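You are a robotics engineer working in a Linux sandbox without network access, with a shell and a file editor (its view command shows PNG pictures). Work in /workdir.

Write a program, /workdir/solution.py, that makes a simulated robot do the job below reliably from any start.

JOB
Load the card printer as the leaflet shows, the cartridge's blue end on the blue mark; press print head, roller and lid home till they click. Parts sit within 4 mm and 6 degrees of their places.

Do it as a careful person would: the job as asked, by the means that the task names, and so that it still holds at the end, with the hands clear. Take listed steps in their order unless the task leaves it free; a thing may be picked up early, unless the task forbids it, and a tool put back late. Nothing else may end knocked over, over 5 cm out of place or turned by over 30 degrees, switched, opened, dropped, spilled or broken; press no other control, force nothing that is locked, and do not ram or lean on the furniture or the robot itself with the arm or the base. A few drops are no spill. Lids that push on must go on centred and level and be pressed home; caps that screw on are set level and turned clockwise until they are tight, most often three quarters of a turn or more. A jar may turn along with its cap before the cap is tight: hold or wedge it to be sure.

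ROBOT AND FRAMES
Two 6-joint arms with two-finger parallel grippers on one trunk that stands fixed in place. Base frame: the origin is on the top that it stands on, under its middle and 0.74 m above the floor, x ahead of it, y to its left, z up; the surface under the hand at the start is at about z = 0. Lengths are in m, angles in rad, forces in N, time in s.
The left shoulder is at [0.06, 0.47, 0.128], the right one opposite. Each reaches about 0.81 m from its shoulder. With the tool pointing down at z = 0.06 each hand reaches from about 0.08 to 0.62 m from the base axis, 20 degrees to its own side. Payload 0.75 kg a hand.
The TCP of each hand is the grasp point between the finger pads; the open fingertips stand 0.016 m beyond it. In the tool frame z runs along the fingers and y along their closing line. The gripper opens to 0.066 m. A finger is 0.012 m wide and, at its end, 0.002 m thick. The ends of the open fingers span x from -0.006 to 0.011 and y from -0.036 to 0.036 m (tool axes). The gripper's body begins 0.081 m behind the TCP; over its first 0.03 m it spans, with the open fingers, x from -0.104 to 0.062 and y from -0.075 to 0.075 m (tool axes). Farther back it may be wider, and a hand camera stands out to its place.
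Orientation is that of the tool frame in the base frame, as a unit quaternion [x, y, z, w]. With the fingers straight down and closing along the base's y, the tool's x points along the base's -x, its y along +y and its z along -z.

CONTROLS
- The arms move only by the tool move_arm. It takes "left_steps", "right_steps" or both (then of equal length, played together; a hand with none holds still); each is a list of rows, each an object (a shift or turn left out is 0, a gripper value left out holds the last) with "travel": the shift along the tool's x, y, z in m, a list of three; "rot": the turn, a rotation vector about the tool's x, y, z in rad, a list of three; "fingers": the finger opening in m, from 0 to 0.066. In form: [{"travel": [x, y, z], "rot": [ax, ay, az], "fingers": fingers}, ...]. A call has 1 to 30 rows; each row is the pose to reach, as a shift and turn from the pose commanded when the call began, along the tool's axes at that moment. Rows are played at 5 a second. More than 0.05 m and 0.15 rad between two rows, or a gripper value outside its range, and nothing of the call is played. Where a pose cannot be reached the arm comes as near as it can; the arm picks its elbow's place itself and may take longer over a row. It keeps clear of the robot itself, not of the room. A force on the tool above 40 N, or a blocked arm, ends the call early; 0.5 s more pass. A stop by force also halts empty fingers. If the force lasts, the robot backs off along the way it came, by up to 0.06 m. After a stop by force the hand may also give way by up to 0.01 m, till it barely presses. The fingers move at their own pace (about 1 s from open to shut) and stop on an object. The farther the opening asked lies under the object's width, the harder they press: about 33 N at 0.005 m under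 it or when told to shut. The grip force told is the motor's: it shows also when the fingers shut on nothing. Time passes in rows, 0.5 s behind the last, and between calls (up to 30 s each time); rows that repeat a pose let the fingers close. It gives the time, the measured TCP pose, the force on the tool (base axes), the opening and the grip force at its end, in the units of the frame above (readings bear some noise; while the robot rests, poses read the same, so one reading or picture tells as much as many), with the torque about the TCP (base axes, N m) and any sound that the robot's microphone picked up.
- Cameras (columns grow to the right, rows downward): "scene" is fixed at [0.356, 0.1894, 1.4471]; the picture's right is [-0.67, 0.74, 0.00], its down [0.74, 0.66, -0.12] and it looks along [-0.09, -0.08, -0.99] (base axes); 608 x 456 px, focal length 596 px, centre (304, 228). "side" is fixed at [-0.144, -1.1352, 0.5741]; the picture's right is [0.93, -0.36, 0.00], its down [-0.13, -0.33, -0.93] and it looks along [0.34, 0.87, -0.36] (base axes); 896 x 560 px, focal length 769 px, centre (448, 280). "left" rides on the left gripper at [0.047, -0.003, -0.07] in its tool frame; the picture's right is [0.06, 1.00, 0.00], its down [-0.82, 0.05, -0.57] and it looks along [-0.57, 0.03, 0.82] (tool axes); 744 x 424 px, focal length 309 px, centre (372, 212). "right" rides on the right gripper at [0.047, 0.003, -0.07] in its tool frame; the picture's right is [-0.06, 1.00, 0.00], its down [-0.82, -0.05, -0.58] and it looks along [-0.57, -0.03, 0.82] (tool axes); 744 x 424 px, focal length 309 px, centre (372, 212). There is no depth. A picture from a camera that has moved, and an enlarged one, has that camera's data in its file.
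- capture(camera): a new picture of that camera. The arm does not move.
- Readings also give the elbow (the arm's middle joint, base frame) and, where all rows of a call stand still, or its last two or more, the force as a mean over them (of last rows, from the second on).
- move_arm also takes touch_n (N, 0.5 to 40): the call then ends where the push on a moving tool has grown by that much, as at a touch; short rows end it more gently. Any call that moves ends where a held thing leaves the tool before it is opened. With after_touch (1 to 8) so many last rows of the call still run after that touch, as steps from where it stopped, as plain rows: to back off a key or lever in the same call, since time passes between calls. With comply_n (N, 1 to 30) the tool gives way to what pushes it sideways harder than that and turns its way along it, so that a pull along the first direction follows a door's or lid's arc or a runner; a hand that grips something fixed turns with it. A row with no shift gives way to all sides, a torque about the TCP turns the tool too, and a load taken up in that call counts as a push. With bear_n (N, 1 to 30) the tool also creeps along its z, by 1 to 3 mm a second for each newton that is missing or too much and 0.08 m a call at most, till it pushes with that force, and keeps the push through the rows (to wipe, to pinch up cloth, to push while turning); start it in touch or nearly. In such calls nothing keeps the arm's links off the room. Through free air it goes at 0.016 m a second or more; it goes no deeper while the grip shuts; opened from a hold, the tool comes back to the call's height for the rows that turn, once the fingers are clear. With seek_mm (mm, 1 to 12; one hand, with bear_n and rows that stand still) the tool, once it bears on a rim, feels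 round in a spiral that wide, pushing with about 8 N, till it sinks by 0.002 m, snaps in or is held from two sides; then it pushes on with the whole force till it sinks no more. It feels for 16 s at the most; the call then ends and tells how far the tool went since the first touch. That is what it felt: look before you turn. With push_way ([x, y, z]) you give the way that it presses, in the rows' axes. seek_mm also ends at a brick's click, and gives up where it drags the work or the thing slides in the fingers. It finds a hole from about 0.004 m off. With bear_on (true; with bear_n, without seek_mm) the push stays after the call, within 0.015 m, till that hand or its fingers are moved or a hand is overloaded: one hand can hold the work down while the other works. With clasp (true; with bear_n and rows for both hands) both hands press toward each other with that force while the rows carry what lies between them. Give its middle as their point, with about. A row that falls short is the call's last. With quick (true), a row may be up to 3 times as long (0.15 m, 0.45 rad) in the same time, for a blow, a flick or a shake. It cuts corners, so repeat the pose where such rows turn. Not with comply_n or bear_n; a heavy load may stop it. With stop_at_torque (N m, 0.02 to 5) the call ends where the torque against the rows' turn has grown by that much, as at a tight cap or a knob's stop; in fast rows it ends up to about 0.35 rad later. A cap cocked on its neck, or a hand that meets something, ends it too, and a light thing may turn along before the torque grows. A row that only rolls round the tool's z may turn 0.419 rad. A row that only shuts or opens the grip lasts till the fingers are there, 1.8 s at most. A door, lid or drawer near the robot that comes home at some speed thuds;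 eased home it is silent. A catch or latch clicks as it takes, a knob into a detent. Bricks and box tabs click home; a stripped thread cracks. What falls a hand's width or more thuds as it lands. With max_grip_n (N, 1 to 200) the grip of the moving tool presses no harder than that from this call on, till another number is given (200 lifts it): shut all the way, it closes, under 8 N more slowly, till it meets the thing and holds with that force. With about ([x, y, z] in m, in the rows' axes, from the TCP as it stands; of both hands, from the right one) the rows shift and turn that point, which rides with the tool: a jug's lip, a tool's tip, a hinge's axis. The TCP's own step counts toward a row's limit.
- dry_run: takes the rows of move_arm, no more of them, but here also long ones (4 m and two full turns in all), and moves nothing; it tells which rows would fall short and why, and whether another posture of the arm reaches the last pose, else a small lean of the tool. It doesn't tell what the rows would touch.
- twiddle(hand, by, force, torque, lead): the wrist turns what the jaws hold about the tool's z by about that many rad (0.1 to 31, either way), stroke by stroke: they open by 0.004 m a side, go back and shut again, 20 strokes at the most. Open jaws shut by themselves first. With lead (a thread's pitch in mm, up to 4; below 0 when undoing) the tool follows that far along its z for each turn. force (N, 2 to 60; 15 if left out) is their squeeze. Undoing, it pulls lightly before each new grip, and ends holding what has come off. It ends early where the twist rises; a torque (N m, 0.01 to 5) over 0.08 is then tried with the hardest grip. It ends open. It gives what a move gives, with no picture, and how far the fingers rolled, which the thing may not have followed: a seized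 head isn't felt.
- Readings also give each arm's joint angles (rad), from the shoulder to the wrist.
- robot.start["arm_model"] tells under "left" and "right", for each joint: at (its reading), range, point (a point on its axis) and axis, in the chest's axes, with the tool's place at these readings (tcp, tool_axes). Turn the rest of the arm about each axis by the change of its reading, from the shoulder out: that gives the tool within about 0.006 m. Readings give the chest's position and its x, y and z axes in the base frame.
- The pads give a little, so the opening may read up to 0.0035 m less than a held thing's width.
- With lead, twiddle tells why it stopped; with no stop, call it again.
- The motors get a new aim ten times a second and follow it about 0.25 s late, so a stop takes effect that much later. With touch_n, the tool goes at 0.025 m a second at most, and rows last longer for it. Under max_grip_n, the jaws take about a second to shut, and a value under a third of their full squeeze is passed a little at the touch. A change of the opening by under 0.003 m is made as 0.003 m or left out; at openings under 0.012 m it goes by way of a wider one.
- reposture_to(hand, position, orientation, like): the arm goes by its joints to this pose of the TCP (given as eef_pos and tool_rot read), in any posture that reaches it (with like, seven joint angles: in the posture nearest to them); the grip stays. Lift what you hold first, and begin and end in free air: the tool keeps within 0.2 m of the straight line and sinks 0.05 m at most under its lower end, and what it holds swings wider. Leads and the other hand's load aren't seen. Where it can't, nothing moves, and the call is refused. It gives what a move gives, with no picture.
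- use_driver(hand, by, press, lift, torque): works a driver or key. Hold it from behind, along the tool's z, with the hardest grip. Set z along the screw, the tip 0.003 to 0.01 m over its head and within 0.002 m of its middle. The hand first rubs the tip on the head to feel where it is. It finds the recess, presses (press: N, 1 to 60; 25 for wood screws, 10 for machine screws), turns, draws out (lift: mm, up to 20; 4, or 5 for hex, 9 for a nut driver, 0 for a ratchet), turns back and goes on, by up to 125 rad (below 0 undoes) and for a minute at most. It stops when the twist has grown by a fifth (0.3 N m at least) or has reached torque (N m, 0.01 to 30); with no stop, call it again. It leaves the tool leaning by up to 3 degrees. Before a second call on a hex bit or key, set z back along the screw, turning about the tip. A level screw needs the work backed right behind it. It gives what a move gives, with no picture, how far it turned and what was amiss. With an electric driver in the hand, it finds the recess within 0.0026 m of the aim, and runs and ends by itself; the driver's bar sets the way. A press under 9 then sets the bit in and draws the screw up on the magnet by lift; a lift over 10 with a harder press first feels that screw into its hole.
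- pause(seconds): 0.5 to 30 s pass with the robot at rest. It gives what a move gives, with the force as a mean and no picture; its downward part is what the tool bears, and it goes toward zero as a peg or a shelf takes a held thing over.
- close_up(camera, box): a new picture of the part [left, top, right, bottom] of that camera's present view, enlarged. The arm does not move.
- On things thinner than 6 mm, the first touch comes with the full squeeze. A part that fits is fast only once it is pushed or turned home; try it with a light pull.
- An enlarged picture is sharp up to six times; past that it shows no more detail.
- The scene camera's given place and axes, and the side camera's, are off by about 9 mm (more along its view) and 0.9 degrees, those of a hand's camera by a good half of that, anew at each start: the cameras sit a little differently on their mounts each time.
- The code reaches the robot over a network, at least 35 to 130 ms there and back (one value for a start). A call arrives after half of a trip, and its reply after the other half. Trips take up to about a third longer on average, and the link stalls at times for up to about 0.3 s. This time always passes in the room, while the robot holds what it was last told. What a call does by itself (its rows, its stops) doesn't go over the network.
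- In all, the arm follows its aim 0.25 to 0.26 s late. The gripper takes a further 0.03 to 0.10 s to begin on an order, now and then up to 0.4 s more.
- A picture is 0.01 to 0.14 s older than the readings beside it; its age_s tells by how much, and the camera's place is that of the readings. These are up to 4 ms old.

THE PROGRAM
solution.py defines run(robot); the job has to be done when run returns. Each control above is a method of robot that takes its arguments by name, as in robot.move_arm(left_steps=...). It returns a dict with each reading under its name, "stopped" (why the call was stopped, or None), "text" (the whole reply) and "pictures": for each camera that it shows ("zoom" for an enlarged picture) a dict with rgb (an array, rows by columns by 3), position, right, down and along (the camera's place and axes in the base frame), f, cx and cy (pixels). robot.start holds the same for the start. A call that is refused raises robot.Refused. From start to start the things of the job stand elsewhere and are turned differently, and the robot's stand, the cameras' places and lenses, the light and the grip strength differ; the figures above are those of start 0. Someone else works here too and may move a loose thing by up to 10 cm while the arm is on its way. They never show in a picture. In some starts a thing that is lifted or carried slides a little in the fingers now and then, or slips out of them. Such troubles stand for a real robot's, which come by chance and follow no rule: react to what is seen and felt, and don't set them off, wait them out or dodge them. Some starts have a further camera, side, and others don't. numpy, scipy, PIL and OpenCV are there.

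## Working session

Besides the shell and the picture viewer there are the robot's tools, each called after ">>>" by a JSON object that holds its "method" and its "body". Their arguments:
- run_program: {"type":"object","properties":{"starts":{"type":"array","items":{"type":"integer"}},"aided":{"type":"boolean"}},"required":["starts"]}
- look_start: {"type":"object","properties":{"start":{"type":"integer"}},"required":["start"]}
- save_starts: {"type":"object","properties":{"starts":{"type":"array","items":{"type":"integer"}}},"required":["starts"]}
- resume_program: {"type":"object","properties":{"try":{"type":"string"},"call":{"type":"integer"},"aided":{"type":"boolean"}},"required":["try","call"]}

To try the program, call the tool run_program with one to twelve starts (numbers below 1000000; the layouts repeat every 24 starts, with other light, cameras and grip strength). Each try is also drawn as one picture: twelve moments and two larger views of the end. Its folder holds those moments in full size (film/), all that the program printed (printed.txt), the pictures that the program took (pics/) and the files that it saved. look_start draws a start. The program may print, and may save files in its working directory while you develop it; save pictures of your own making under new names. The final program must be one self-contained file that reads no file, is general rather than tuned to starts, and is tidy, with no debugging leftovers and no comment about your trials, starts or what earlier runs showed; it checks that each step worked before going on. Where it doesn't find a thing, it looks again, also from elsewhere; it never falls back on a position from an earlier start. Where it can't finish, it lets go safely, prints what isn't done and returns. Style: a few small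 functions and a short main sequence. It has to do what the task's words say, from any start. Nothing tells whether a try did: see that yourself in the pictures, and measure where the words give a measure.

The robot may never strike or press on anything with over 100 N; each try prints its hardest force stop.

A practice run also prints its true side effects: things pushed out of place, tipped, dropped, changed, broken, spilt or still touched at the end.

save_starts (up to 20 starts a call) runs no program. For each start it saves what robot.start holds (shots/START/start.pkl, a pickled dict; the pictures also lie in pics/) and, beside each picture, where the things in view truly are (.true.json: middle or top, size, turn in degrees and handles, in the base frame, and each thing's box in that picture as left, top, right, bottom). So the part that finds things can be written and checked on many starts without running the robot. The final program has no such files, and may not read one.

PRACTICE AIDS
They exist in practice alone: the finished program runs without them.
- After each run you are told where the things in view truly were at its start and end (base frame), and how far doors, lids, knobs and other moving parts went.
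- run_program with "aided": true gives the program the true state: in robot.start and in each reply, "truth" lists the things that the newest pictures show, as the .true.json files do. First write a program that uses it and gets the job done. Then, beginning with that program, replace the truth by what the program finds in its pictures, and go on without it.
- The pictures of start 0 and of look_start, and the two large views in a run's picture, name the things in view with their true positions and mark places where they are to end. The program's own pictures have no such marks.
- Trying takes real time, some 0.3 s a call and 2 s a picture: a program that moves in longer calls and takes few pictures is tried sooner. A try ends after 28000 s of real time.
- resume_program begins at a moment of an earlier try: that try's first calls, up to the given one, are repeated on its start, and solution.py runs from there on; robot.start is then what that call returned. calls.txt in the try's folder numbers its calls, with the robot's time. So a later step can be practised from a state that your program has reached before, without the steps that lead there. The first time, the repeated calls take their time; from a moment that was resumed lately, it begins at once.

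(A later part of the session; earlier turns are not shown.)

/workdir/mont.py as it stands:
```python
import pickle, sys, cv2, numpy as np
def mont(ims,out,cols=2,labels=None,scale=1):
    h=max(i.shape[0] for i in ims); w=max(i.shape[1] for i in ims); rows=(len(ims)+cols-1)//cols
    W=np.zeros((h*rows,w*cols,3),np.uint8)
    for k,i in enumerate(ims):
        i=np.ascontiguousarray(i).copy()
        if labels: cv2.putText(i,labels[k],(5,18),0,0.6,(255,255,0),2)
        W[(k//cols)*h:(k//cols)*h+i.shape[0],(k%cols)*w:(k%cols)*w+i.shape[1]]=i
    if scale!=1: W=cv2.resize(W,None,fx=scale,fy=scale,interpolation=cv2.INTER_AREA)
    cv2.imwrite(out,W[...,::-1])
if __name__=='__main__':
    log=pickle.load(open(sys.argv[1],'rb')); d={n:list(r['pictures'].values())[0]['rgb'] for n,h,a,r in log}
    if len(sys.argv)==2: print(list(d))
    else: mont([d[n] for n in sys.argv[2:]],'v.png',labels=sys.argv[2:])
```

```bash
cd /workdir; ls; wc -l src/*.py; cat build.py dev.py ed.py
```

```text
BLIND
__pycache__
a.txt
b.txt
ba0.pkl
ba0.py
build.py
cal.py
cal2.py
cal_o.py
cal_p.py
calp.pkl
col.py
core.py
dev.py
ed.py
f1.py
g1.py
grip1.pkl
h1.py
h2.pkl
h2.py
h3.py
id1.py
id2.py
id3.py
id4.py
id5.py
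id6.py
k0.py
k1.py
k2.py
kc1.pkl
kc1.py
kc2.py
kc3.py
kc4.py
kin.py
lf.py
lib0.py
lst.py
m0.png
m1.png
mont.py
mv1.pkl
mv2.pkl
ov.py
parts1.pkl
pics
plot.py
runs
shots
solution.py
src
src_ok1
src_old1
start0
t1.pkl
t1.py
t2.py
t3.py
t4.py
t5.py
t6.py
t7.py
t8.py
t9.py
v.png
v1.png
v2.png
vis.py
wrap.py
  141 src/a_geometry.py
  211 src/b_shapes.py
  204 src/c_vision.py
   90 src/d_belief.py
  101 src/e_arm.py
  184 src/f_look.py
  214 src/g_plan.py
  253 src/h_task.py
 1398 total
import glob,sys
parts=sorted(glob.glob('/workdir/src/[a-z]_*.py'))
open('/workdir/core.py','w').write('\n\n'.join(open(p).read() for p in parts))
import pickle, json, time, os, sys
os.system('python3 /workdir/build.py')
sys.path.insert(0,'/workdir')
from core import *
from mont import mont
np.set_printoptions(precision=2,suppress=True,linewidth=200)
U=np.r_[[1e3]*3,[1/DEG]*3]
def rd(r,h):
    T=shift(*r[h+'_eef_pos']); T[:3,:3]=Rotation.from_quat(r[h+'_tool_rot']).as_matrix(); return T
def campose(pic):
    T=shift(*pic['position']); u,_,vt=np.linalg.svd(np.array([pic['right'],pic['down'],pic['along']]).T); T[:3,:3]=u@vt; return T
def mkview(pic,name='x'):
    v=View(name,pic['rgb'],pic['f'],(pic['cx']-.5,pic['cy']-.5),table_colour(pic['rgb'],np.array([136.,148,122]))); v.pose=campose(pic); return v
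NAME={'ribbon cartridge':'cartridge','card hopper':'hopper','blank card pack':'pack','card weight':'weight','print head':'head','cleaning roller':'roller','printer lid':'lid','card printer':'printer','card printer leaflet':'leaflet'}
def truth(things):
    out={}
    for t in things:
        n=NAME[t['name']]; y=t['yaw']*DEG
        out[n]=shift(*t['centre'])@(turn(2,y)@turn(1,np.pi/2) if t['tilt']>45 else turn(2,y+(0 if n in('head','roller') else np.pi/2)))@shift(z=-t['size'][2]/2)
    return out
def draw(name,v,M,im=None,z=1,col=(255,0,255),others=()):
    if im is None: im=cv2.resize((255*(v.rgb/255.)**.7*(.6+.4*v.free[...,None])).astype(np.uint8),None,fx=z,fy=z,interpolation=cv2.INTER_CUBIC)
    P,uv,n,w=seen_edges(SHAPES[name] if isinstance(name,str) else name,v,M,others)
    for p in (uv+.5)*z-.5: cv2.circle(im,tuple(int(x) for x in p*16),14,col,-1,cv2.LINE_AA,4)
    return im
def sub(path, old, new):
    path='/workdir/src/'+path; s=open(path).read(); assert s.count(old)==1, (path, s.count(old), old[:70]); open(path,'w').write(s.replace(old,new))
def cut(path, a, b, new):
    path='/workdir/src/'+path; s=open(path).read(); i=s.index(a); j=s.index(b,i) if b else len(s); open(path,'w').write(s[:i]+new+s[j:])
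```

```bash
cd /workdir; cat wrap.py; cat solution.py; cat src/h_task.py
```

```text
"""Dev wrapper: runs core.run with logging. Writes trace.txt and overlays oNNN.jpg in the run folder."""
from dev import *
import core, traceback, re
from t3 import err
class Rec:
    def __init__(s,r): s.r=r; s.start=r.start; s.Refused=r.Refused; s.n=0; s.truth={}; s.t=0; s.take(r.start)
    def take(s,a):
        s.fresh=truth([t for t in a.get('truth',[]) or [] if t['name'] in NAME]); s.truth.update(s.fresh); s.raw={NAME.get(t['name']):t for t in a.get('truth',[]) or []}
    def __getattr__(s,n):
        def f(**k):
            a=getattr(s.r,n)(**k); s.n+=1; s.take(a); s.t=a.get('time',s.t)
            if n=='move_arm':
                extra=[l for l in a['text'].split('\n') if not re.match(r'(left_|right_|time:|chest|\w+ joints allow|stops so far|stopped in)',l) and l.strip()]
                if extra or a['stopped']: log('  TEXT',(a['stopped'] or '')[:95],extra)
            return a
        return f
F=None; R=None; C=None; K=[0]; SC=[]
def log(*a): print(f'[{R.n}]',*a,file=F,flush=True)
def fm(x,d=1): return '('+' '.join(f'{v:.{d}f}' for v in x)+')'
def wrapf(o,n,after=None,before=None):
    f=getattr(o,n)
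    def g(*a,**k):
        if before: before(*a,**k)
        try: r=f(*a,**k)
        except Trouble as e:
            if not getattr(e,'said',0): log('TROUBLE in',n,':',e); e.said=1
            raise
        if after: after(r,*a,**k)
        return r
    setattr(o,n,g)
def a_pic(v,c,*a,**k):
    global C; C=c
    if not hasattr(c,'first'): c.first=v
def b_look(c,*a,**k):
    if hasattr(c,'first'): del c.first
    SC.clear()
def a_search(r,shape,*a,**k): a_search.last=r[0]
def a_sight(r,c,n,v): SC.append(f'{n[:3]}{"" if r else "!"}{a_search.last*100:.0f}/{getattr(c.belief,"surprise",0):.0f}')
def a_match(r,c,n,v,s): SC.append(f'?{n[:3]}{r[0]*100:.0f}')
def a_look(seen,c,cam,*w,**k):
    v=c.first; im=cv2.resize((255*(v.rgb/255.)**.7*(.75+.25*v.free[...,None])).astype(np.uint8),None,fx=1,fy=1)
    for n in c.known(*c.lost): draw(n,v,c.belief.relate(n,v.camera)[0],im,1,(255,0,255) if n in seen else (255,255,0),c.hiders(n,v))
    K[0]+=1; cv2.imwrite(f'o{K[0]:03d}.jpg',im[...,::-1],[1,88]); o=''
    ld=cam in SIDE and c.load_of(cam) or (k.get('around') is not None and (c.load_of('left') or c.load_of('right')))
    if ld:
        S=SEATS[ld]; e=min((gap(c.belief.pose(S.holder)@S.pose@turn(2,a),c.belief.pose(ld)) for a in (0,np.pi)),key=lambda e:norm(e[3:]))*U
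        h=c.belief.parent[ld]; o=' inhand '+fm(untwist(inv(PAD)@c.belief.local[ld]@MV[0].grasp.tool@PAD)*U)+(' off '+fm(e) if norm(e[:2])<20 else '')
        if ld in R.raw and S.holder in R.truth and norm(e[:2])<20:
            t=R.raw[ld]; H=R.truth[S.holder]; H=shift(*H[:3,3]) if S.holder=='printer' else H
            o+=' true '+fm((np.array(t['centre'])-apply(H@S.pose,np.array([0,0,t['size'][2]/2])))*1e3,0)+f' {t["yaw"]:.0f} {t["tilt"]}'
    if ld and ld in R.raw:
        t=R.raw[ld]; T=c.belief.pose(ld); o+=' ERR '+fm((np.array(t['centre'])-apply(T,np.array([0,0,t['size'][2]/2])))*1e3,0)+f' tilt {t["tilt"]}/{np.arccos(min(1,T[2,2]))/DEG:.0f}'
    log(f' look{K[0]}',cam,' '.join(SC),o)
MV=[None]
def a_plan(m,c,n,f):
    MV[0]=m; log('PLAN',n,m.grasp.hand,f'{m.grasp.thickness*1e3:.0f}','SKEW'*(not np.allclose(m.pick,m.grasp.tool)),f'lean {lean(c.belief.pose(n)@m.pick)/DEG:.0f}>{lean(m.goal@m.grasp.tool)/DEG:.0f}',fm(c.belief.pose(n)[:2,3],2),'>','seat' if m.last else fm(m.goal[:2,3],2),f't={R.t}')
def a_settle(r,a,T,*x,**k): log('  settle',fm(gap(T,a.belief.pose(a.hand))*U),f'{R.n-a.n0} calls')
def b_settle(a,*x,**k): a.n0=R.n
def a_grip(r,a,o,**k): log(f'  grip {o*1e3:.0f} -> {a.width*1e3:.1f} {a.reply[a.hand+"_grip_force"]}N')
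def a_follow(r,a,P,push=0.,free=True,**k):
    if not free: log(f'  touch push {push} lag',fm(gap(a.belief.tool(a.hand,a.goal),a.belief.pose(a.hand))*U),'F',fm(a.reply.get(a.hand+'_mean force',a.reply[a.hand+'_wrist_force']),0))
wrapf(Cell,'picture',a_pic); wrapf(Cell,'look',a_look,b_look); wrapf(core,'search',a_search); wrapf(Cell,'sight',a_sight); wrapf(Cell,'match',a_match)
wrapf(core,'plan',a_plan); wrapf(Arm,'settle',a_settle,b_settle); wrapf(Arm,'grip',a_grip); wrapf(Arm,'follow',a_follow)
for n in ('reach_for','pick_up','set_down','insert','find','check_load','press_home','recover'):
    if hasattr(core,n): wrapf(core,n,None,(lambda n:lambda *a,**k:log(n.upper()))(n) if n in('pick_up','set_down','insert','press_home','recover') else None)
HELD=[]; BLIND=os.path.exists('/workdir/BLIND')
_s=Cell.sight
def sight(c,n,v):
    if c.belief.parent[n] in SIDE:
        HELD.append(dict(name=n,k=K[0]+1,cam=v.camera,rgb=v.rgb,f=v.f,centre=v.centre,table=v.table,free=v.free,M=c.belief.relate(n,v.camera)[0],local=c.belief.local[n],true=R.raw.get(n),pose=c.belief.pose(n),tool=MV[0].grasp.tool))
        if BLIND: return True
    return _s(c,n,v)
Cell.sight=sight
def run(robot):
    global F,R
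    F=open('trace.txt','w'); R=Rec(robot); t=time.time()
    try: core.run(R)
    except Exception: log(traceback.format_exc()); print(traceback.format_exc()[-600:])
    pickle.dump(HELD,open('held.pkl','wb'))
    log(f'END real {time.time()-t:.0f}s')
    for n,t in R.raw.items(): log('  truth',n,t['centre'],t['yaw'],t['tilt'])
import sys; sys.path.insert(0,'/workdir')
from wrap import run
# ---------------------------------------------------------------- the job

# Where the left hand looks around from (the right one mirrors it): x, y, heading and lean.
LOOKOUTS = [(0.2, 0.25, -30, 10), (0.25, 0.12, -70, 5), (0.3, 0.42, 0, 0), (0.2, 0.5, -90, 0), (0.42, 0.33, -90, 5),
            (0.36, 0.25, -170, 0), (0.3, 0.25, 80, 0)]


def use(cell, hand):
    """The arm of that hand, with the other one out of its way."""
    park(cell, cell.arms['left' if hand == 'right' else 'right'])
    return cell.arms[hand]


def look_around(cell, lookouts, *wanted):
    for hand, side in SIDE.items():
        for x, y, heading, tilt in lookouts:
            travel(cell, use(cell, hand), shift(x, y * side, 0.27) @ turn(2, heading * side * DEG) @ turn(1, -tilt * DEG) @ DOWN)
            cell.look(hand, *wanted)


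def find(cell, *wanted):
    """Search from one place after another till none of these things is lost."""
    if cell.lost.intersection(wanted):
        park(cell, *cell.arms.values())
        cell.look('scene', *SHAPES)
    for lookout in LOOKOUTS:
        if cell.lost.intersection(wanted):
            look_around(cell, [lookout], *wanted)
    return cell.lost.isdisjoint(wanted)


def seat_near(cell, name, T):
    """The part's pose in its holder when it is seated, whichever way round is nearer to pose T."""
    return min(seat_poses(name), key=lambda S: norm(gap(cell.belief.pose(SEATS[name].holder) @ S, T)))


def seated(cell, name):
    """Whether the part is known to sit in its place; if so, it is from then on kept as a part of its holder."""
    belief, seat = cell.belief, SEATS[name]
    if name in cell.lost or seat.clicks and name not in cell.clicked:
        return False
    M, doubt = belief.expect(name, seat.holder)
    off = abs(gap(seat_near(cell, name, belief.pose(name)), M)) + np.sqrt(np.diag(doubt))
    if (off > spreads((4, 4, 3.5), 4.5)).any():
        return False
    belief.put(name, seat.holder, M, spreads(0.8, 0.8))
    return True


def fallen(cell, name):
    """Note that a part is somewhere under where it was last thought to be."""
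    T, obstacles = cell.belief.pose(name), obstacles_but(cell, name) + [(EYE, TABLE)]
    points = apply(T, cloud(box_corners(SHAPES[name]) * [0.85, 0.85, 1], 0.005))
    T = shift(z=-next(h for h in itertools.count(0, 0.002) if distances(obstacles, points - [0, 0, h]).min() < 0)) @ T
    cell.belief.put(name, None, *((T, FALLEN) if T[2, 3] > 0.05 else (rested(name, T), RESTING)))
    cell.lost.add(name)


def reach_for(cell, name, failures):
    """Bring a hand over a part, till it is seen where the plan has it."""
    for _ in range(5):
        if not find(cell, 'printer', name):
            raise Hopeless('nowhere to be seen: ' + ', '.join(cell.lost.intersection(['printer', name])))
        planned, move = cell.belief.pose(name), plan(cell, name, failures)
        arm = use(cell, move.grasp.hand)
        arm.grip(OPEN)
        if move.last:
            travel(cell, arm, shift(z=LIFT) @ move.goal @ move.grasp.tool)
            cell.look(arm.hand)
        travel(cell, arm, planned @ move.pick @ BACK)
        cell.belief.loosen(name, spreads((3, 3, 0.7), (0.3, 0.3, 2)), inv(planned) @ shift(*planned[:3, 3]))
        if name not in cell.look(arm.hand, name):
            cell.lost.add(name)
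        elif (abs(gap(planned, cell.belief.pose(name))) < spreads(12, 8)).all():
            return arm, move
    raise Trouble(f'the {name} is not where it was seen')


def pick_up(cell, arm, name, move):
    belief, grasp = cell.belief, move.grasp
    arm.grip(grasp.opening)
    arm.line(belief.pose(name) @ move.pick @ shift(z=-0.025))
    if name not in cell.look(arm.hand):
        raise Trouble(f'the {name} has gone')
    T = belief.pose(name) @ move.pick
    arm.settle(T, 1.5 * MM, 0.028)
    miss = untwist(inv(belief.pose(arm.hand) @ PAD) @ T @ PAD)
    if norm(miss[:3]) > 5 * MM:
        raise Trouble(f'the fingers do not get round the {name}')
    arm.grip(0., max_grip_n=SEATS[name].grip)
    if not arm.holds(grasp.thickness):
        raise Trouble(f'the fingers missed the {name}')
    cell.hold(name, arm, PAD @ twist(miss * [1, 0, 1, 0, 1, 0]) @ inv(PAD) @ inv(grasp.tool))
    cell.clicked.discard(name)
    arm.line(shift(z=LIFT) @ T)


class Carry:
    """A part in a hand, on its way to a pose in its holder (None: on the table)."""

    def __init__(self, cell, name, grasp, holder, goal):
        self.cell, self.name, self.grasp, self.holder, self.goal = cell, name, grasp, holder, goal
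        self.belief, self.arm, self.aside = cell.belief, cell.arms[grasp.hand], EYE

    def tool(self, height):
        return shift(z=height) @ self.aside @ self.belief.pose(self.holder) @ self.goal @ inv(self.belief.local[self.name])

    def off(self):
        return gap(self.aside @ self.belief.pose(self.holder) @ self.goal, self.belief.pose(self.name))

    def check(self):
        """See that the part is still held, how it sits, and that the hand can put it down like that."""
        if not self.arm.holds(self.grasp.thickness):
            raise Trouble(f'the {self.name} has slipped out')
        self.cell.look(self.arm.hand)
        T, hand = self.tool(0), self.arm.hand
        room = clearance(self.cell, obstacles_but(self.cell, self.name), hand, self.belief.posture(hand, T), self.arm.width)
        if room < 0 or np.isinf(strain(self.cell, hand, T[None], self.arm.width, 0.1)[0]):
            raise Trouble(f'the {self.name} has turned in the fingers')

    def arrive(self, height):
        self.check()
        travel(self.cell, self.arm, self.tool(max(LIFT, height + 0.01)))
        self.check()
        self.arm.line(self.tool(height))
        self.check()

    def let_go(self, pose, sigma):
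        self.arm.follow([self.arm.q] * 2, free=False)
        self.arm.grip(self.grasp.opening)
        self.belief.put(self.name, self.holder, pose, sigma)
        self.arm.line(self.belief.pose(self.arm.hand) @ BACK)

    def set_down(self):
        self.arrive(14 * MM)
        for height in (7 * MM, 2 * MM, -2 * MM):
            self.arm.line(self.tool(height), 3 * MM, free=False)
            if self.off()[2] > height + 3.5 * MM:
                break
        self.let_go(rested(self.name, self.belief.pose(self.name)), spreads((2, 2, 0.2), (0.1, 0.1, 3)))

    def line_up(self, height):
        for _ in range(3):
            self.arm.settle(self.tool(height), 0.8 * MM, 8 * MM)
            self.check()
            off = self.off()
            if abs(off[2] - height) < 2 * MM and norm(off[:2]) < 1.2 * MM and norm(off[3:]) < 1.5 * DEG:
                break

    def askew(self):
        return norm(self.off()[3:5]) > 3.5 * DEG

    def sinks_to(self, height):
        """Lower the part, feeling round where it catches. If it tips, the next try aims away from its high side."""
        for radius in (0, 2 * MM, 3.5 * MM):
            T = self.tool(height - MM)
            if radius:
                circle = [shift(radius * np.cos(a), radius * np.sin(a)) @ T for a in np.arange(9) * np.pi / 4]
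                self.arm.follow([self.belief.posture(self.arm.hand, V) for V in circle + [T]], free=False)
            else:
                self.arm.line(T, 3 * MM, free=False)
            if self.arm.clicked:
                return True
            self.check()
            if self.askew():
                self.aside = shift(*1.5 * MM * unit(np.cross(self.off()[3:], [0, 0, 1]))) @ self.aside
                return False
            if self.off()[2] < height + 3 * MM:
                return True
        return False

    def press(self):
        for force in (8, 14, 20, 25, 30):
            if not self.arm.clicked:
                T = self.tool(self.off()[2] - MM)
                self.arm.follow([self.belief.posture(self.arm.hand, T)] * 3, force, free=False)
        return self.arm.clicked

    def goes_in(self, seat):
        self.line_up(seat.depth + 2.5 * MM)
        if seat.clicks:
            self.sinks_to(0)
            return self.arm.clicked or not self.askew() and self.press()
        return self.sinks_to(max(0, seat.depth - 12 * MM)) and (seat.depth < 12 * MM or self.sinks_to(0))

    def insert(self):
        seat, self.arm.clicked = SEATS[self.name], False
        self.arrive(seat.depth + 0.012)
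        for _ in range(3):
            if self.goes_in(seat):
                break
            self.arm.line(self.tool(seat.depth + 0.012))
            self.check()
        else:
            raise Trouble(f'the {self.name} does not go in')
        if seat.clicks:
            self.cell.clicked.add(self.name)
        self.let_go(self.goal, spreads(0.6, 0.6) if seat.clicks else spreads(1.5, 2))
        if self.name not in self.cell.look(self.arm.hand) and not seat.clicks:
            fallen(self.cell, self.name)


def recover(cell, name, grasp):
    """Get the hand empty and clear, and the part back on the table if it is still held."""
    arm = cell.arms[grasp.hand]
    arm.follow([arm.q] * 8, free=False)
    if cell.load_of(arm.hand) and arm.holds(grasp.thickness):
        arm.line(shift(z=LIFT) @ cell.belief.pose(arm.hand))
        return Carry(cell, name, grasp, None, resting_place(cell, arm.hand, name, grasp.opening)).set_down()
    if cell.load_of(arm.hand):
        fallen(cell, name)
    arm.grip(max(grasp.opening, arm.width))
    if cell.belief.pose(arm.hand)[2, 3] < 0.2:
        arm.line(cell.belief.pose(arm.hand) @ BACK)
    cell.lost.add(name)


def load(cell, name):
    """Move a part, and move it again, till it is seen in its place."""
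    failures, grasp, troubled = [], None, False
    for _ in range(14):
        try:
            if troubled and grasp:
                recover(cell, name, grasp)
            troubled, grasp = False, None
            if seated(cell, name):
                return
            arm, move = reach_for(cell, name, failures)
            grasp = move.grasp
            if seated(cell, name):
                return
            pick_up(cell, arm, name, move)
            if move.last:
                Carry(cell, name, grasp, SEATS[name].holder, seat_near(cell, name, move.goal)).insert()
            else:
                Carry(cell, name, grasp, None, move.goal).set_down()
        except Trouble:
            troubled = True
            failures += [grasp] if grasp else []
    raise Hopeless(f'the {name} does not go into its place')


def run(robot):
    cell = Cell(robot)
    for hand in SIDE:
        cell.picture(hand)
    park(cell, *cell.arms.values())
    cell.look('scene', *SHAPES)
    look_around(cell, LOOKOUTS[:2], *SHAPES)
    find(cell, *SHAPES)
    for name in SEATS:
        load(cell, name)
    park(cell, *cell.arms.values())
```

```bash
cd /workdir; cat src/a_geometry.py src/b_shapes.py
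```

```text
"""Load the card printer: print head, roller, cartridge, lid, hopper, card pack, weight."""
import collections
import functools
import itertools
import re

import cv2
import numpy as np
from numpy.linalg import inv, norm
from scipy.spatial.transform import Rotation

MM, DEG = 1e-3, np.pi / 180
EYE = np.eye(4)


# ---------------------------------------------------------------- poses and kinematics

def shift(x=0., y=0., z=0.):
    T = np.eye(4)
    T[:3, 3] = x, y, z
    return T


def turn(axis, angle):
    i, j = (axis + 1) % 3, (axis + 2) % 3
    T = np.eye(4)
    T[i, i] = T[j, j] = np.cos(angle)
    T[j, i] = np.sin(angle)
    T[i, j] = -T[j, i]
    return T


def twist(x):
    T = shift(*x[:3])
    T[:3, :3] = Rotation.from_rotvec(x[3:]).as_matrix()
    return T


def untwist(T):
    return np.r_[T[:3, 3], Rotation.from_matrix(T[:3, :3]).as_rotvec()]


def gap(A, B):
    """Shift and turn, in base axes, that take pose A to pose B."""
    return np.r_[B[:3, 3] - A[:3, 3], untwist(B @ inv(A))[3:]]


def moved(T, x):
    return shift(*T[:3, 3]) @ twist(x) @ shift(*-T[:3, 3]) @ T


def between(A, B, share):
    return moved(A, gap(A, B) * share)


def spreads(mm, degrees):
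    """Three shifts and three turns, from one figure for all or one for each."""
    return np.r_[np.ones(3) * mm * MM, np.ones(3) * degrees * DEG]


def adjoint(T):
    R = T[:3, :3]
    return np.block([[R, np.cross(T[:3, 3], R.T).T], [np.zeros((3, 3)), R]])


def apply(T, points):
    return points @ T[:3, :3].T + T[:3, 3]


def unit(v):
    return v / (norm(v, axis=-1, keepdims=True) + 1e-12)


SIDE = {'left': 1, 'right': -1}
DOWN = turn(1, np.pi)
FLANGE = shift(0.1997) @ turn(1, np.pi / 2)
LOWEST = np.array([-1.0, -1.6, 0.6, -1.9, 0.3, -2.9])
HIGHEST = np.array([2.0, 1.12, 2.85, 1.9, 2.1, 2.9])


def links(side, q):
    steps = (shift(0.06, 0.47 * side, 0.128) @ turn(2, -side * q[0]), turn(1, q[1]),
             shift(0.06, 0, 0.3) @ turn(1, q[2] - np.pi / 2), shift(0.2) @ turn(0, -side * q[3]),
             shift(0.1) @ turn(1, q[4]), turn(0, -side * q[5]), FLANGE)
    return list(itertools.accumulate(steps, np.matmul))


def tool_pose(side, q):
    return links(side, q)[-1]


def jacobian(side, q):
    """How the joints shift and turn the tool, in base axes about the base's origin."""
    frames = links(side, q)
    axes = np.array([F[:3, k] * (1 if k == 1 else -side) for F, k in zip(frames, (2, 1, 1, 0, 1, 0))])
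    return np.vstack([np.cross([F[:3, 3] for F in frames[:6]], axes).T, axes.T])


def joint_angles(side, T):
    """The elbow-up posture for each tool pose in T; a stretched arm where it is too far."""
    F = np.moveaxis(T @ inv(FLANGE), (-2, -1), (0, 1))
    x, y, z = F[0, 3] - 0.06, F[1, 3] - 0.47 * side, F[2, 3] - 0.128
    upper, crook = np.hypot(0.06, 0.3), np.arctan2(0.06, 0.3)
    bend = np.arccos(np.clip((x * x + y * y + z * z - upper ** 2 - 0.09) / (0.6 * upper), -1, 1))
    waist, elbow = np.arctan2(y, x), bend + crook
    shoulder = np.arctan2(np.hypot(x, y), z) - np.arctan2(0.3 * np.sin(bend), upper + 0.3 * np.cos(bend)) - crook
    out, across = np.cos(waist) * F[0] + np.sin(waist) * F[1], np.cos(waist) * F[1] - np.sin(waist) * F[0]
    c, s = np.sin(shoulder + elbow), -np.cos(shoulder + elbow)
    along, up = c * out - s * F[2], s * out + c * F[2]
    return np.stack([-side * waist, shoulder, elbow, -side * np.arctan2(across[0], -up[0]),
                     np.arccos(np.clip(along[0], -1, 1)), -side * np.arctan2(along[1], along[2])], -1)


def corners(x, y, z):
    return MM * np.array(list(itertools.product(x, y, z)), float)


def wedge(*ends):
    """Eight corners of a piece of finger from its two ends: z, x and y of the inner side, x and y of the outer."""
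    return MM * np.array([(x, y, z) for z, *sides in ends for xs, y in (sides[:2], sides[2:]) for x in xs])


PAD = shift(3.5 * MM, 0, 13 * MM)
KNUCKLE, ROOT = (-36, (-20, 27), 5, (-12, 19), 24.5), (-52, (-25, 32), 2, (-17, 24), 27)
FINGER = [wedge((15.7, (-1.5, 8.5), 0, (-1.5, 8.5), 2), KNUCKLE), wedge(KNUCKLE, ROOT),
          wedge(ROOT, (-78, (-25, 30), 2, (-17, 22), 27))]
HAND = [corners((-21, 21), (-75, 75), (-106, -78)), corners((20, 63), (-15, 15), (-102, -77)),
        corners((-112, -20), (-28, 28), (-145, -93)), corners((-32, 32), (-38, 38), (-230, -100))]
LIMBS = [(0, corners((-75, 75), (-75, 75), (-128, 25))), (1, corners((-25, 45), (-30, 30), (0, 325))),
         (2, corners((-30, 290), (-35, 35), (-28, 28)))]


def finger_pieces(width):
    return [(piece + [0, width / 2, 0]) * [1, g, 1] for piece in FINGER for g in (-1, 1)]


def arm_pieces(side, q, width):
    """The whole arm as convex pieces of eight corners."""
    frames = links(side, q)
    return ([apply(frames[-1], piece) for piece in finger_pieces(width) + HAND]
            + [apply(frames[i], piece) for i, piece in LIMBS])
# ---------------------------------------------------------------- what the things look like

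# Bounds on log(red / green), log(green / blue) and log(brightness / the table's), after white balance.
COLOURS = {
    'table': ((-0.30, -0.05), (0.03, 0.28), (-0.9, 0.6)),
    'green': ((-3.0, -0.42), (0.18, 3.0), (-3, 3)),
    'yellow': ((-0.08, 0.33), (0.55, 4.0), (-3, 3)),
    'orange': ((0.32, 0.95), (0.38, 4.0), (-3, 3)),
    'red': ((0.45, 3.0), (-0.15, 0.36), (-3, 3)),
    'blue': ((-1.2, -0.2), (-2.0, -0.3), (-3, 3)),
    'slate': ((-0.36, -0.05), (-0.34, -0.08), (-1.5, 0.15)),
    'white': ((-0.05, 0.12), (-0.1, 0.14), (-0.25, 3)),
    'grey': ((-0.09, 0.12), (-0.14, 0.08), (-1.6, 0.5)),
    'dark': ((-0.12, 0.12), (-0.16, 0.10), (-3, -0.3)),
}
ANY, BEHIND = len(COLOURS), len(COLOURS) + 1
TINT = {name: i for i, name in enumerate(COLOURS)} | {None: ANY}


def span(half, middle=0):
    return middle - half, middle + half


class Shape:
    """A thing as coloured boxes, with points every `pitch` along its edges. Sizes are given in mm."""

    def __init__(self, pitch):
        self.pitch, self.edges = pitch, np.zeros((0, 14))
        self.boxes, self.tints = np.zeros((0, 2, 3)), []

    def edge(self, a, b, faces=(0, 0, 1, 0, 0, 1), radius=0, weight=1):
        a, b = np.array(a, float), np.array(b, float)
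        n = max(1, round(norm(b - a) / self.pitch))
        points = a + (0.04 + 0.92 * (np.arange(n)[:, None] + 0.5) / n) * (b - a)
        rest = np.tile(np.r_[unit(b - a), faces, radius * MM, weight], (n, 1))
        self.edges = np.vstack([self.edges, np.hstack([points * MM, rest])])

    def rectangle(self, x, y, z, weight=1):
        corners = [(x[0], y[0], z), (x[1], y[0], z), (x[1], y[1], z), (x[0], y[1], z)]
        for i in range(4):
            self.edge(corners[i - 1], corners[i], weight=weight)

    def box(self, x, y, z, colour=None):
        self.boxes = np.concatenate([self.boxes, np.sort([x, y, z]).T[None] * MM])
        self.tints.append(TINT[colour])

    def block(self, x, y, z, colour=None, radius=0, joined='', weight=1):
        """A box with its edges, but for those of the faces in `joined` (x, y, z: low; X, Y, Z: high)."""
        self.box(x, y, z, colour)
        ends, axes = np.sort([x, y, z]), np.eye(3)
        for k, a, b in itertools.product(range(3), (0, 1), (0, 1)):
            i, j = (k + 1) % 3, (k + 2) % 3
            if 'xyzXYZ'[i + 3 * a] not in joined and 'xyzXYZ'[j + 3 * b] not in joined:
                p = axes[i] * ends[i, a] + axes[j] * ends[j, b]
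                faces = np.r_[axes[i] * (2 * a - 1), axes[j] * (2 * b - 1)]
                self.edge(p + axes[k] * ends[k, 0], p + axes[k] * ends[k, 1], faces, radius, weight)

    def walls(self, y, hx, hy, thick, z, colour):
        for g in (-1, 1):
            self.box((g * hx, g * (hx + thick)), span(hy + thick, y), z, colour)
            self.box(span(hx + thick), (y + g * hy, y + g * (hy + thick)), z, colour)

    def socket(self, y, hx, hy, z, thick, colour):
        """A low frame with a bevel inside; z holds the heights of its foot, bevel and top."""
        self.walls(y, hx, hy, thick, z[:2], colour)
        self.walls(y, hx + thick - 1, hy + thick - 1, 1, z[1:], colour)
        for grow, height, weight in ((0, z[0], 1), (0, z[1], 0.5), (thick, z[0], 1), (thick, z[2], 1)):
            self.rectangle(span(hx + grow), span(hy + grow, y), height, weight)

    def bounds(self):
        return np.array([self.boxes[:, 0].min(0), self.boxes[:, 1].max(0)])

    def outline(self, eye):
        """Edge points as seen from `eye`: on the rounded edge, on the sharp one, direction, weight."""
        sharp, along, n1, n2 = (self.edges[:, i:i + 3] for i in (0, 3, 6, 9))
        radius, weight = self.edges[:, 12:13], self.edges[:, 13]
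        sight = unit(eye - sharp)
        a, b = (n1 * sight).sum(1), (n2 * sight).sum(1)
        out = unit(np.cross(along, sight))
        out = np.where((a * b < 0)[:, None], out * np.sign((out * (n1 + n2)).sum(1))[:, None], unit(n1 + n2))
        crease = np.where(a * b < 0, 1, np.clip(1 - radius[:, 0] / (2 * MM), 0, 1))
        return sharp + radius * (out - n1 - n2), sharp, along, weight * crease * (np.maximum(a, b) > 0)

    def cast(self, eye, points, grow=0.):
        """For rays from `eye`: where each first meets a box (1 is at its point), and that box's colour."""
        slope = 1 / (points - eye + 1e-12)
        near, far = -np.inf, np.inf
        for k in range(3):
            a = (self.boxes[:, 0, k] - grow - eye[k]) * slope[:, k:k + 1]
            b = (self.boxes[:, 1, k] + grow - eye[k]) * slope[:, k:k + 1]
            near, far = np.maximum(near, np.minimum(a, b)), np.minimum(far, np.maximum(a, b))
        near = np.where((near < far) & (far > 0), near, np.inf)
        first = near.min(1)
        return first, np.where(np.isinf(first), BEHIND, np.array(self.tints)[near.argmin(1)])


FLOOR, BAY, HEAD_Y, ROLLER_Y, TRAY_Y = 60.6, 65, 85, -3, -110


def printer_shape():
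    s = Shape(7)
    s.block(span(75), span(175), (2, 60), 'white', 8, weight=0.3)
    s.block(span(68), span(104, BAY), (60, 98.5), joined='z')
    s.boxes, s.tints = s.boxes[:1], s.tints[:1]
    s.walls(BAY, 58, 94, 10, (60, 98.5), 'white')
    s.walls(BAY, 58, 94, 4.1, (98.5, 105), 'dark')
    s.walls(BAY, 58, 94, 6.1, (98.5, 99), 'dark')
    s.box(span(58), span(94, BAY), (60, FLOOR), 'dark')
    s.box(span(32), span(48, TRAY_Y), (60, 60.3), 'dark')
    for grow, z in ((0, 98.5), (0, 105), (4.1, 105), (6.1, 98.5)):
        s.rectangle(span(58 + grow), span(94 + grow, BAY), z, 0.5)
    for y, colour in ((HEAD_Y - 40, 'blue'), (HEAD_Y + 40, 'orange')):
        s.box(span(20), span(14, y), (60, FLOOR + 0.3), colour)
        s.rectangle(span(20), span(14, y), FLOOR + 0.3, 3)
    s.socket(HEAD_Y, 30.5, 12.5, (FLOOR, 64.5, 67.8), 3.1, 'green')
    s.socket(ROLLER_Y, 33.5, 10.5, (FLOOR, 64.5, 67.8), 3.1, 'yellow')
    s.socket(HEAD_Y, 38.5, 60.5, (FLOOR, 67.7, 72), 3.1, 'dark')
    s.socket(TRAY_Y, 31.6, 47.6, (60.2, 66, 72), 3.1, 'dark')
    return s


def head_shape():
    s = Shape(2.5)
    s.block(span(12), span(30), (0, 9), None, 0.5)
    s.block(span(6), span(14), (7, 29), 'green', 2, 'z', 2)
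    s.rectangle(span(6), span(14), 9.3, 2)
    for y in (-27, -23, -19, 19, 23, 27):
        s.block(span(10), span(0.8, y), (9, 14.2), joined='z', weight=0.3)
    return s


def roller_shape():
    s = Shape(2.5)
    s.block(span(10), span(33), (18.7, 21.8), 'yellow', 0.6)
    s.block(span(6), span(14), (20, 43.8), 'yellow', 2, 'z')
    for g in (-1, 1):
        s.block(span(10), (30 * g, 33 * g), (0, 18.7), 'yellow', 0.6, 'Z')
        s.box(span(5.5 + 1.8 * g), span(30), span(5.5 - 1.8 * g, 9.4))
        for k in (-1, 1):
            s.edge((8 * g, -29, 9.4 + 8 * k), (8 * g, 29, 9.4 + 8 * k), (g, 0, 0, 0, 0, k), 8, 0.4)
    return s


def cartridge_shape():
    s = Shape(4)
    for g, colour in ((-1, 'blue'), (1, 'orange')):
        s.block((35 * g, 38 * g), span(60), (0, 38), None, 0.8, weight=0.6)
        s.block(span(38), (22 * g, 58 * g), (38, 41), colour, 0.8)
    s.block(span(38), span(7), (38, 41), 'grey', 0.8)
    s.block(span(17), span(6), (39, 62), 'grey', 2, 'z')
    s.box(span(35), span(52), (12, 35))
    return s


def plate_shape(x, y, thick, radius, tab, top, colour, pitch):
    s = Shape(pitch)
    s.block(span(x), span(y), (0, thick), colour, radius)
    if tab:
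        s.block(span(6), span(tab), (thick - 2, top), colour, 2, 'z')
    return s


def hopper_shape():
    s = Shape(4)
    s.block(span(31), span(47), (0, 3), 'grey', joined='yY')
    for g, k in itertools.product((-1, 1), (-1, 1)):
        s.block((28 * k, 31 * k), (22 * g, 47 * g), (0, 50), 'grey', joined='yY'[g > 0] + 'Z')
        s.block((30.3 * k, 31 * k), (22 * g, 47 * g), (50, 56), 'grey', joined='Xx'[k > 0] + 'z')
    for g in (-1, 1):
        s.block(span(31), (44 * g, 47 * g), (0, 50), 'grey', joined='Yy'[g > 0] + 'Z')
        s.block(span(31), (46.3 * g, 47 * g), (50, 56), 'grey', joined='Yy'[g > 0] + 'z')
        s.edge((-28, 44 * g, 3), (28, 44 * g, 3))
    return s


def fingers_shape(width):
    s = Shape(2)
    s.box(span(0.1), span(width / MM / 2), (20, 20.2))
    for g in (-1, 1):
        for a, b, weight in (((8.5, 0, 15.7), (-1.4, 0, 15.7), 3), ((-1.4, 0, 15.7), (-17.4, 4.4, -30), 1),
                             ((8.5, 1.9, 15.7), (16.7, 19.7, -25), 1)):
            s.edge(*(np.add([a, b], [0, width / MM / 2, 0]) * [1, g, 1]), (0, 0, -1, 0, 0, -1), weight=weight)
    return s


def leaflet_shape():
    s = Shape(12)
    s.block(span(150), span(210), (-2, 0), 'white', joined='z')
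    return s


SHAPES = {'printer': printer_shape(), 'head': head_shape(), 'roller': roller_shape(), 'cartridge': cartridge_shape(),
          'lid': plate_shape(68, 104, 32, 0.1, 30, 56, 'slate', 6), 'hopper': hopper_shape(),
          'pack': plate_shape(27, 43, 30, 0.4, 0, 0, 'white', 4),
          'weight': plate_shape(26, 42, 10, 1.5, 18, 34, 'red', 4), 'leaflet': leaflet_shape()}


def lying(name, axis, degrees):
    R = turn(axis, degrees * DEG)
    return shift(z=-min(apply(R, corners(*box.T / MM))[:, 2].min() for box in SHAPES[name].boxes)) @ R


# The ways in which each thing rests on a level top, with how rare each is, and the colour by which it is first picked out.
RESTS = {name: [(EYE, 0)] for name in SHAPES} | {'leaflet': [(shift(z=0.133) @ turn(1, -60 * DEG), 0)]}
RESTS['head'] += [(lying('head', 1, 90), 0), (lying('head', 1, 107), 0.04)]
RESTS['roller'] += [(lying('roller', 1, 90), 0), (lying('roller', 1, 101), 0.05), (lying('roller', 0, 90), 0.04)]
RESTS['cartridge'] += [(lying('cartridge', 1, 90), 0.04), (lying('cartridge', 1, -90), 0.04)]
RESTS['pack'] += [(lying('pack', 1, 90), 0.03), (lying('pack', 0, 90), 0.04)]
KEY_COLOUR = {'printer': None, 'leaflet': None, 'lid': ['slate'], 'cartridge': ['blue', 'orange'], 'weight': ['red'],
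              'roller': ['yellow'], 'head': ['green'], 'pack': ['white'], 'hopper': ['grey', 'white']}
POLE = corners((-48, 48), (-48, 48), (0, 80))
```

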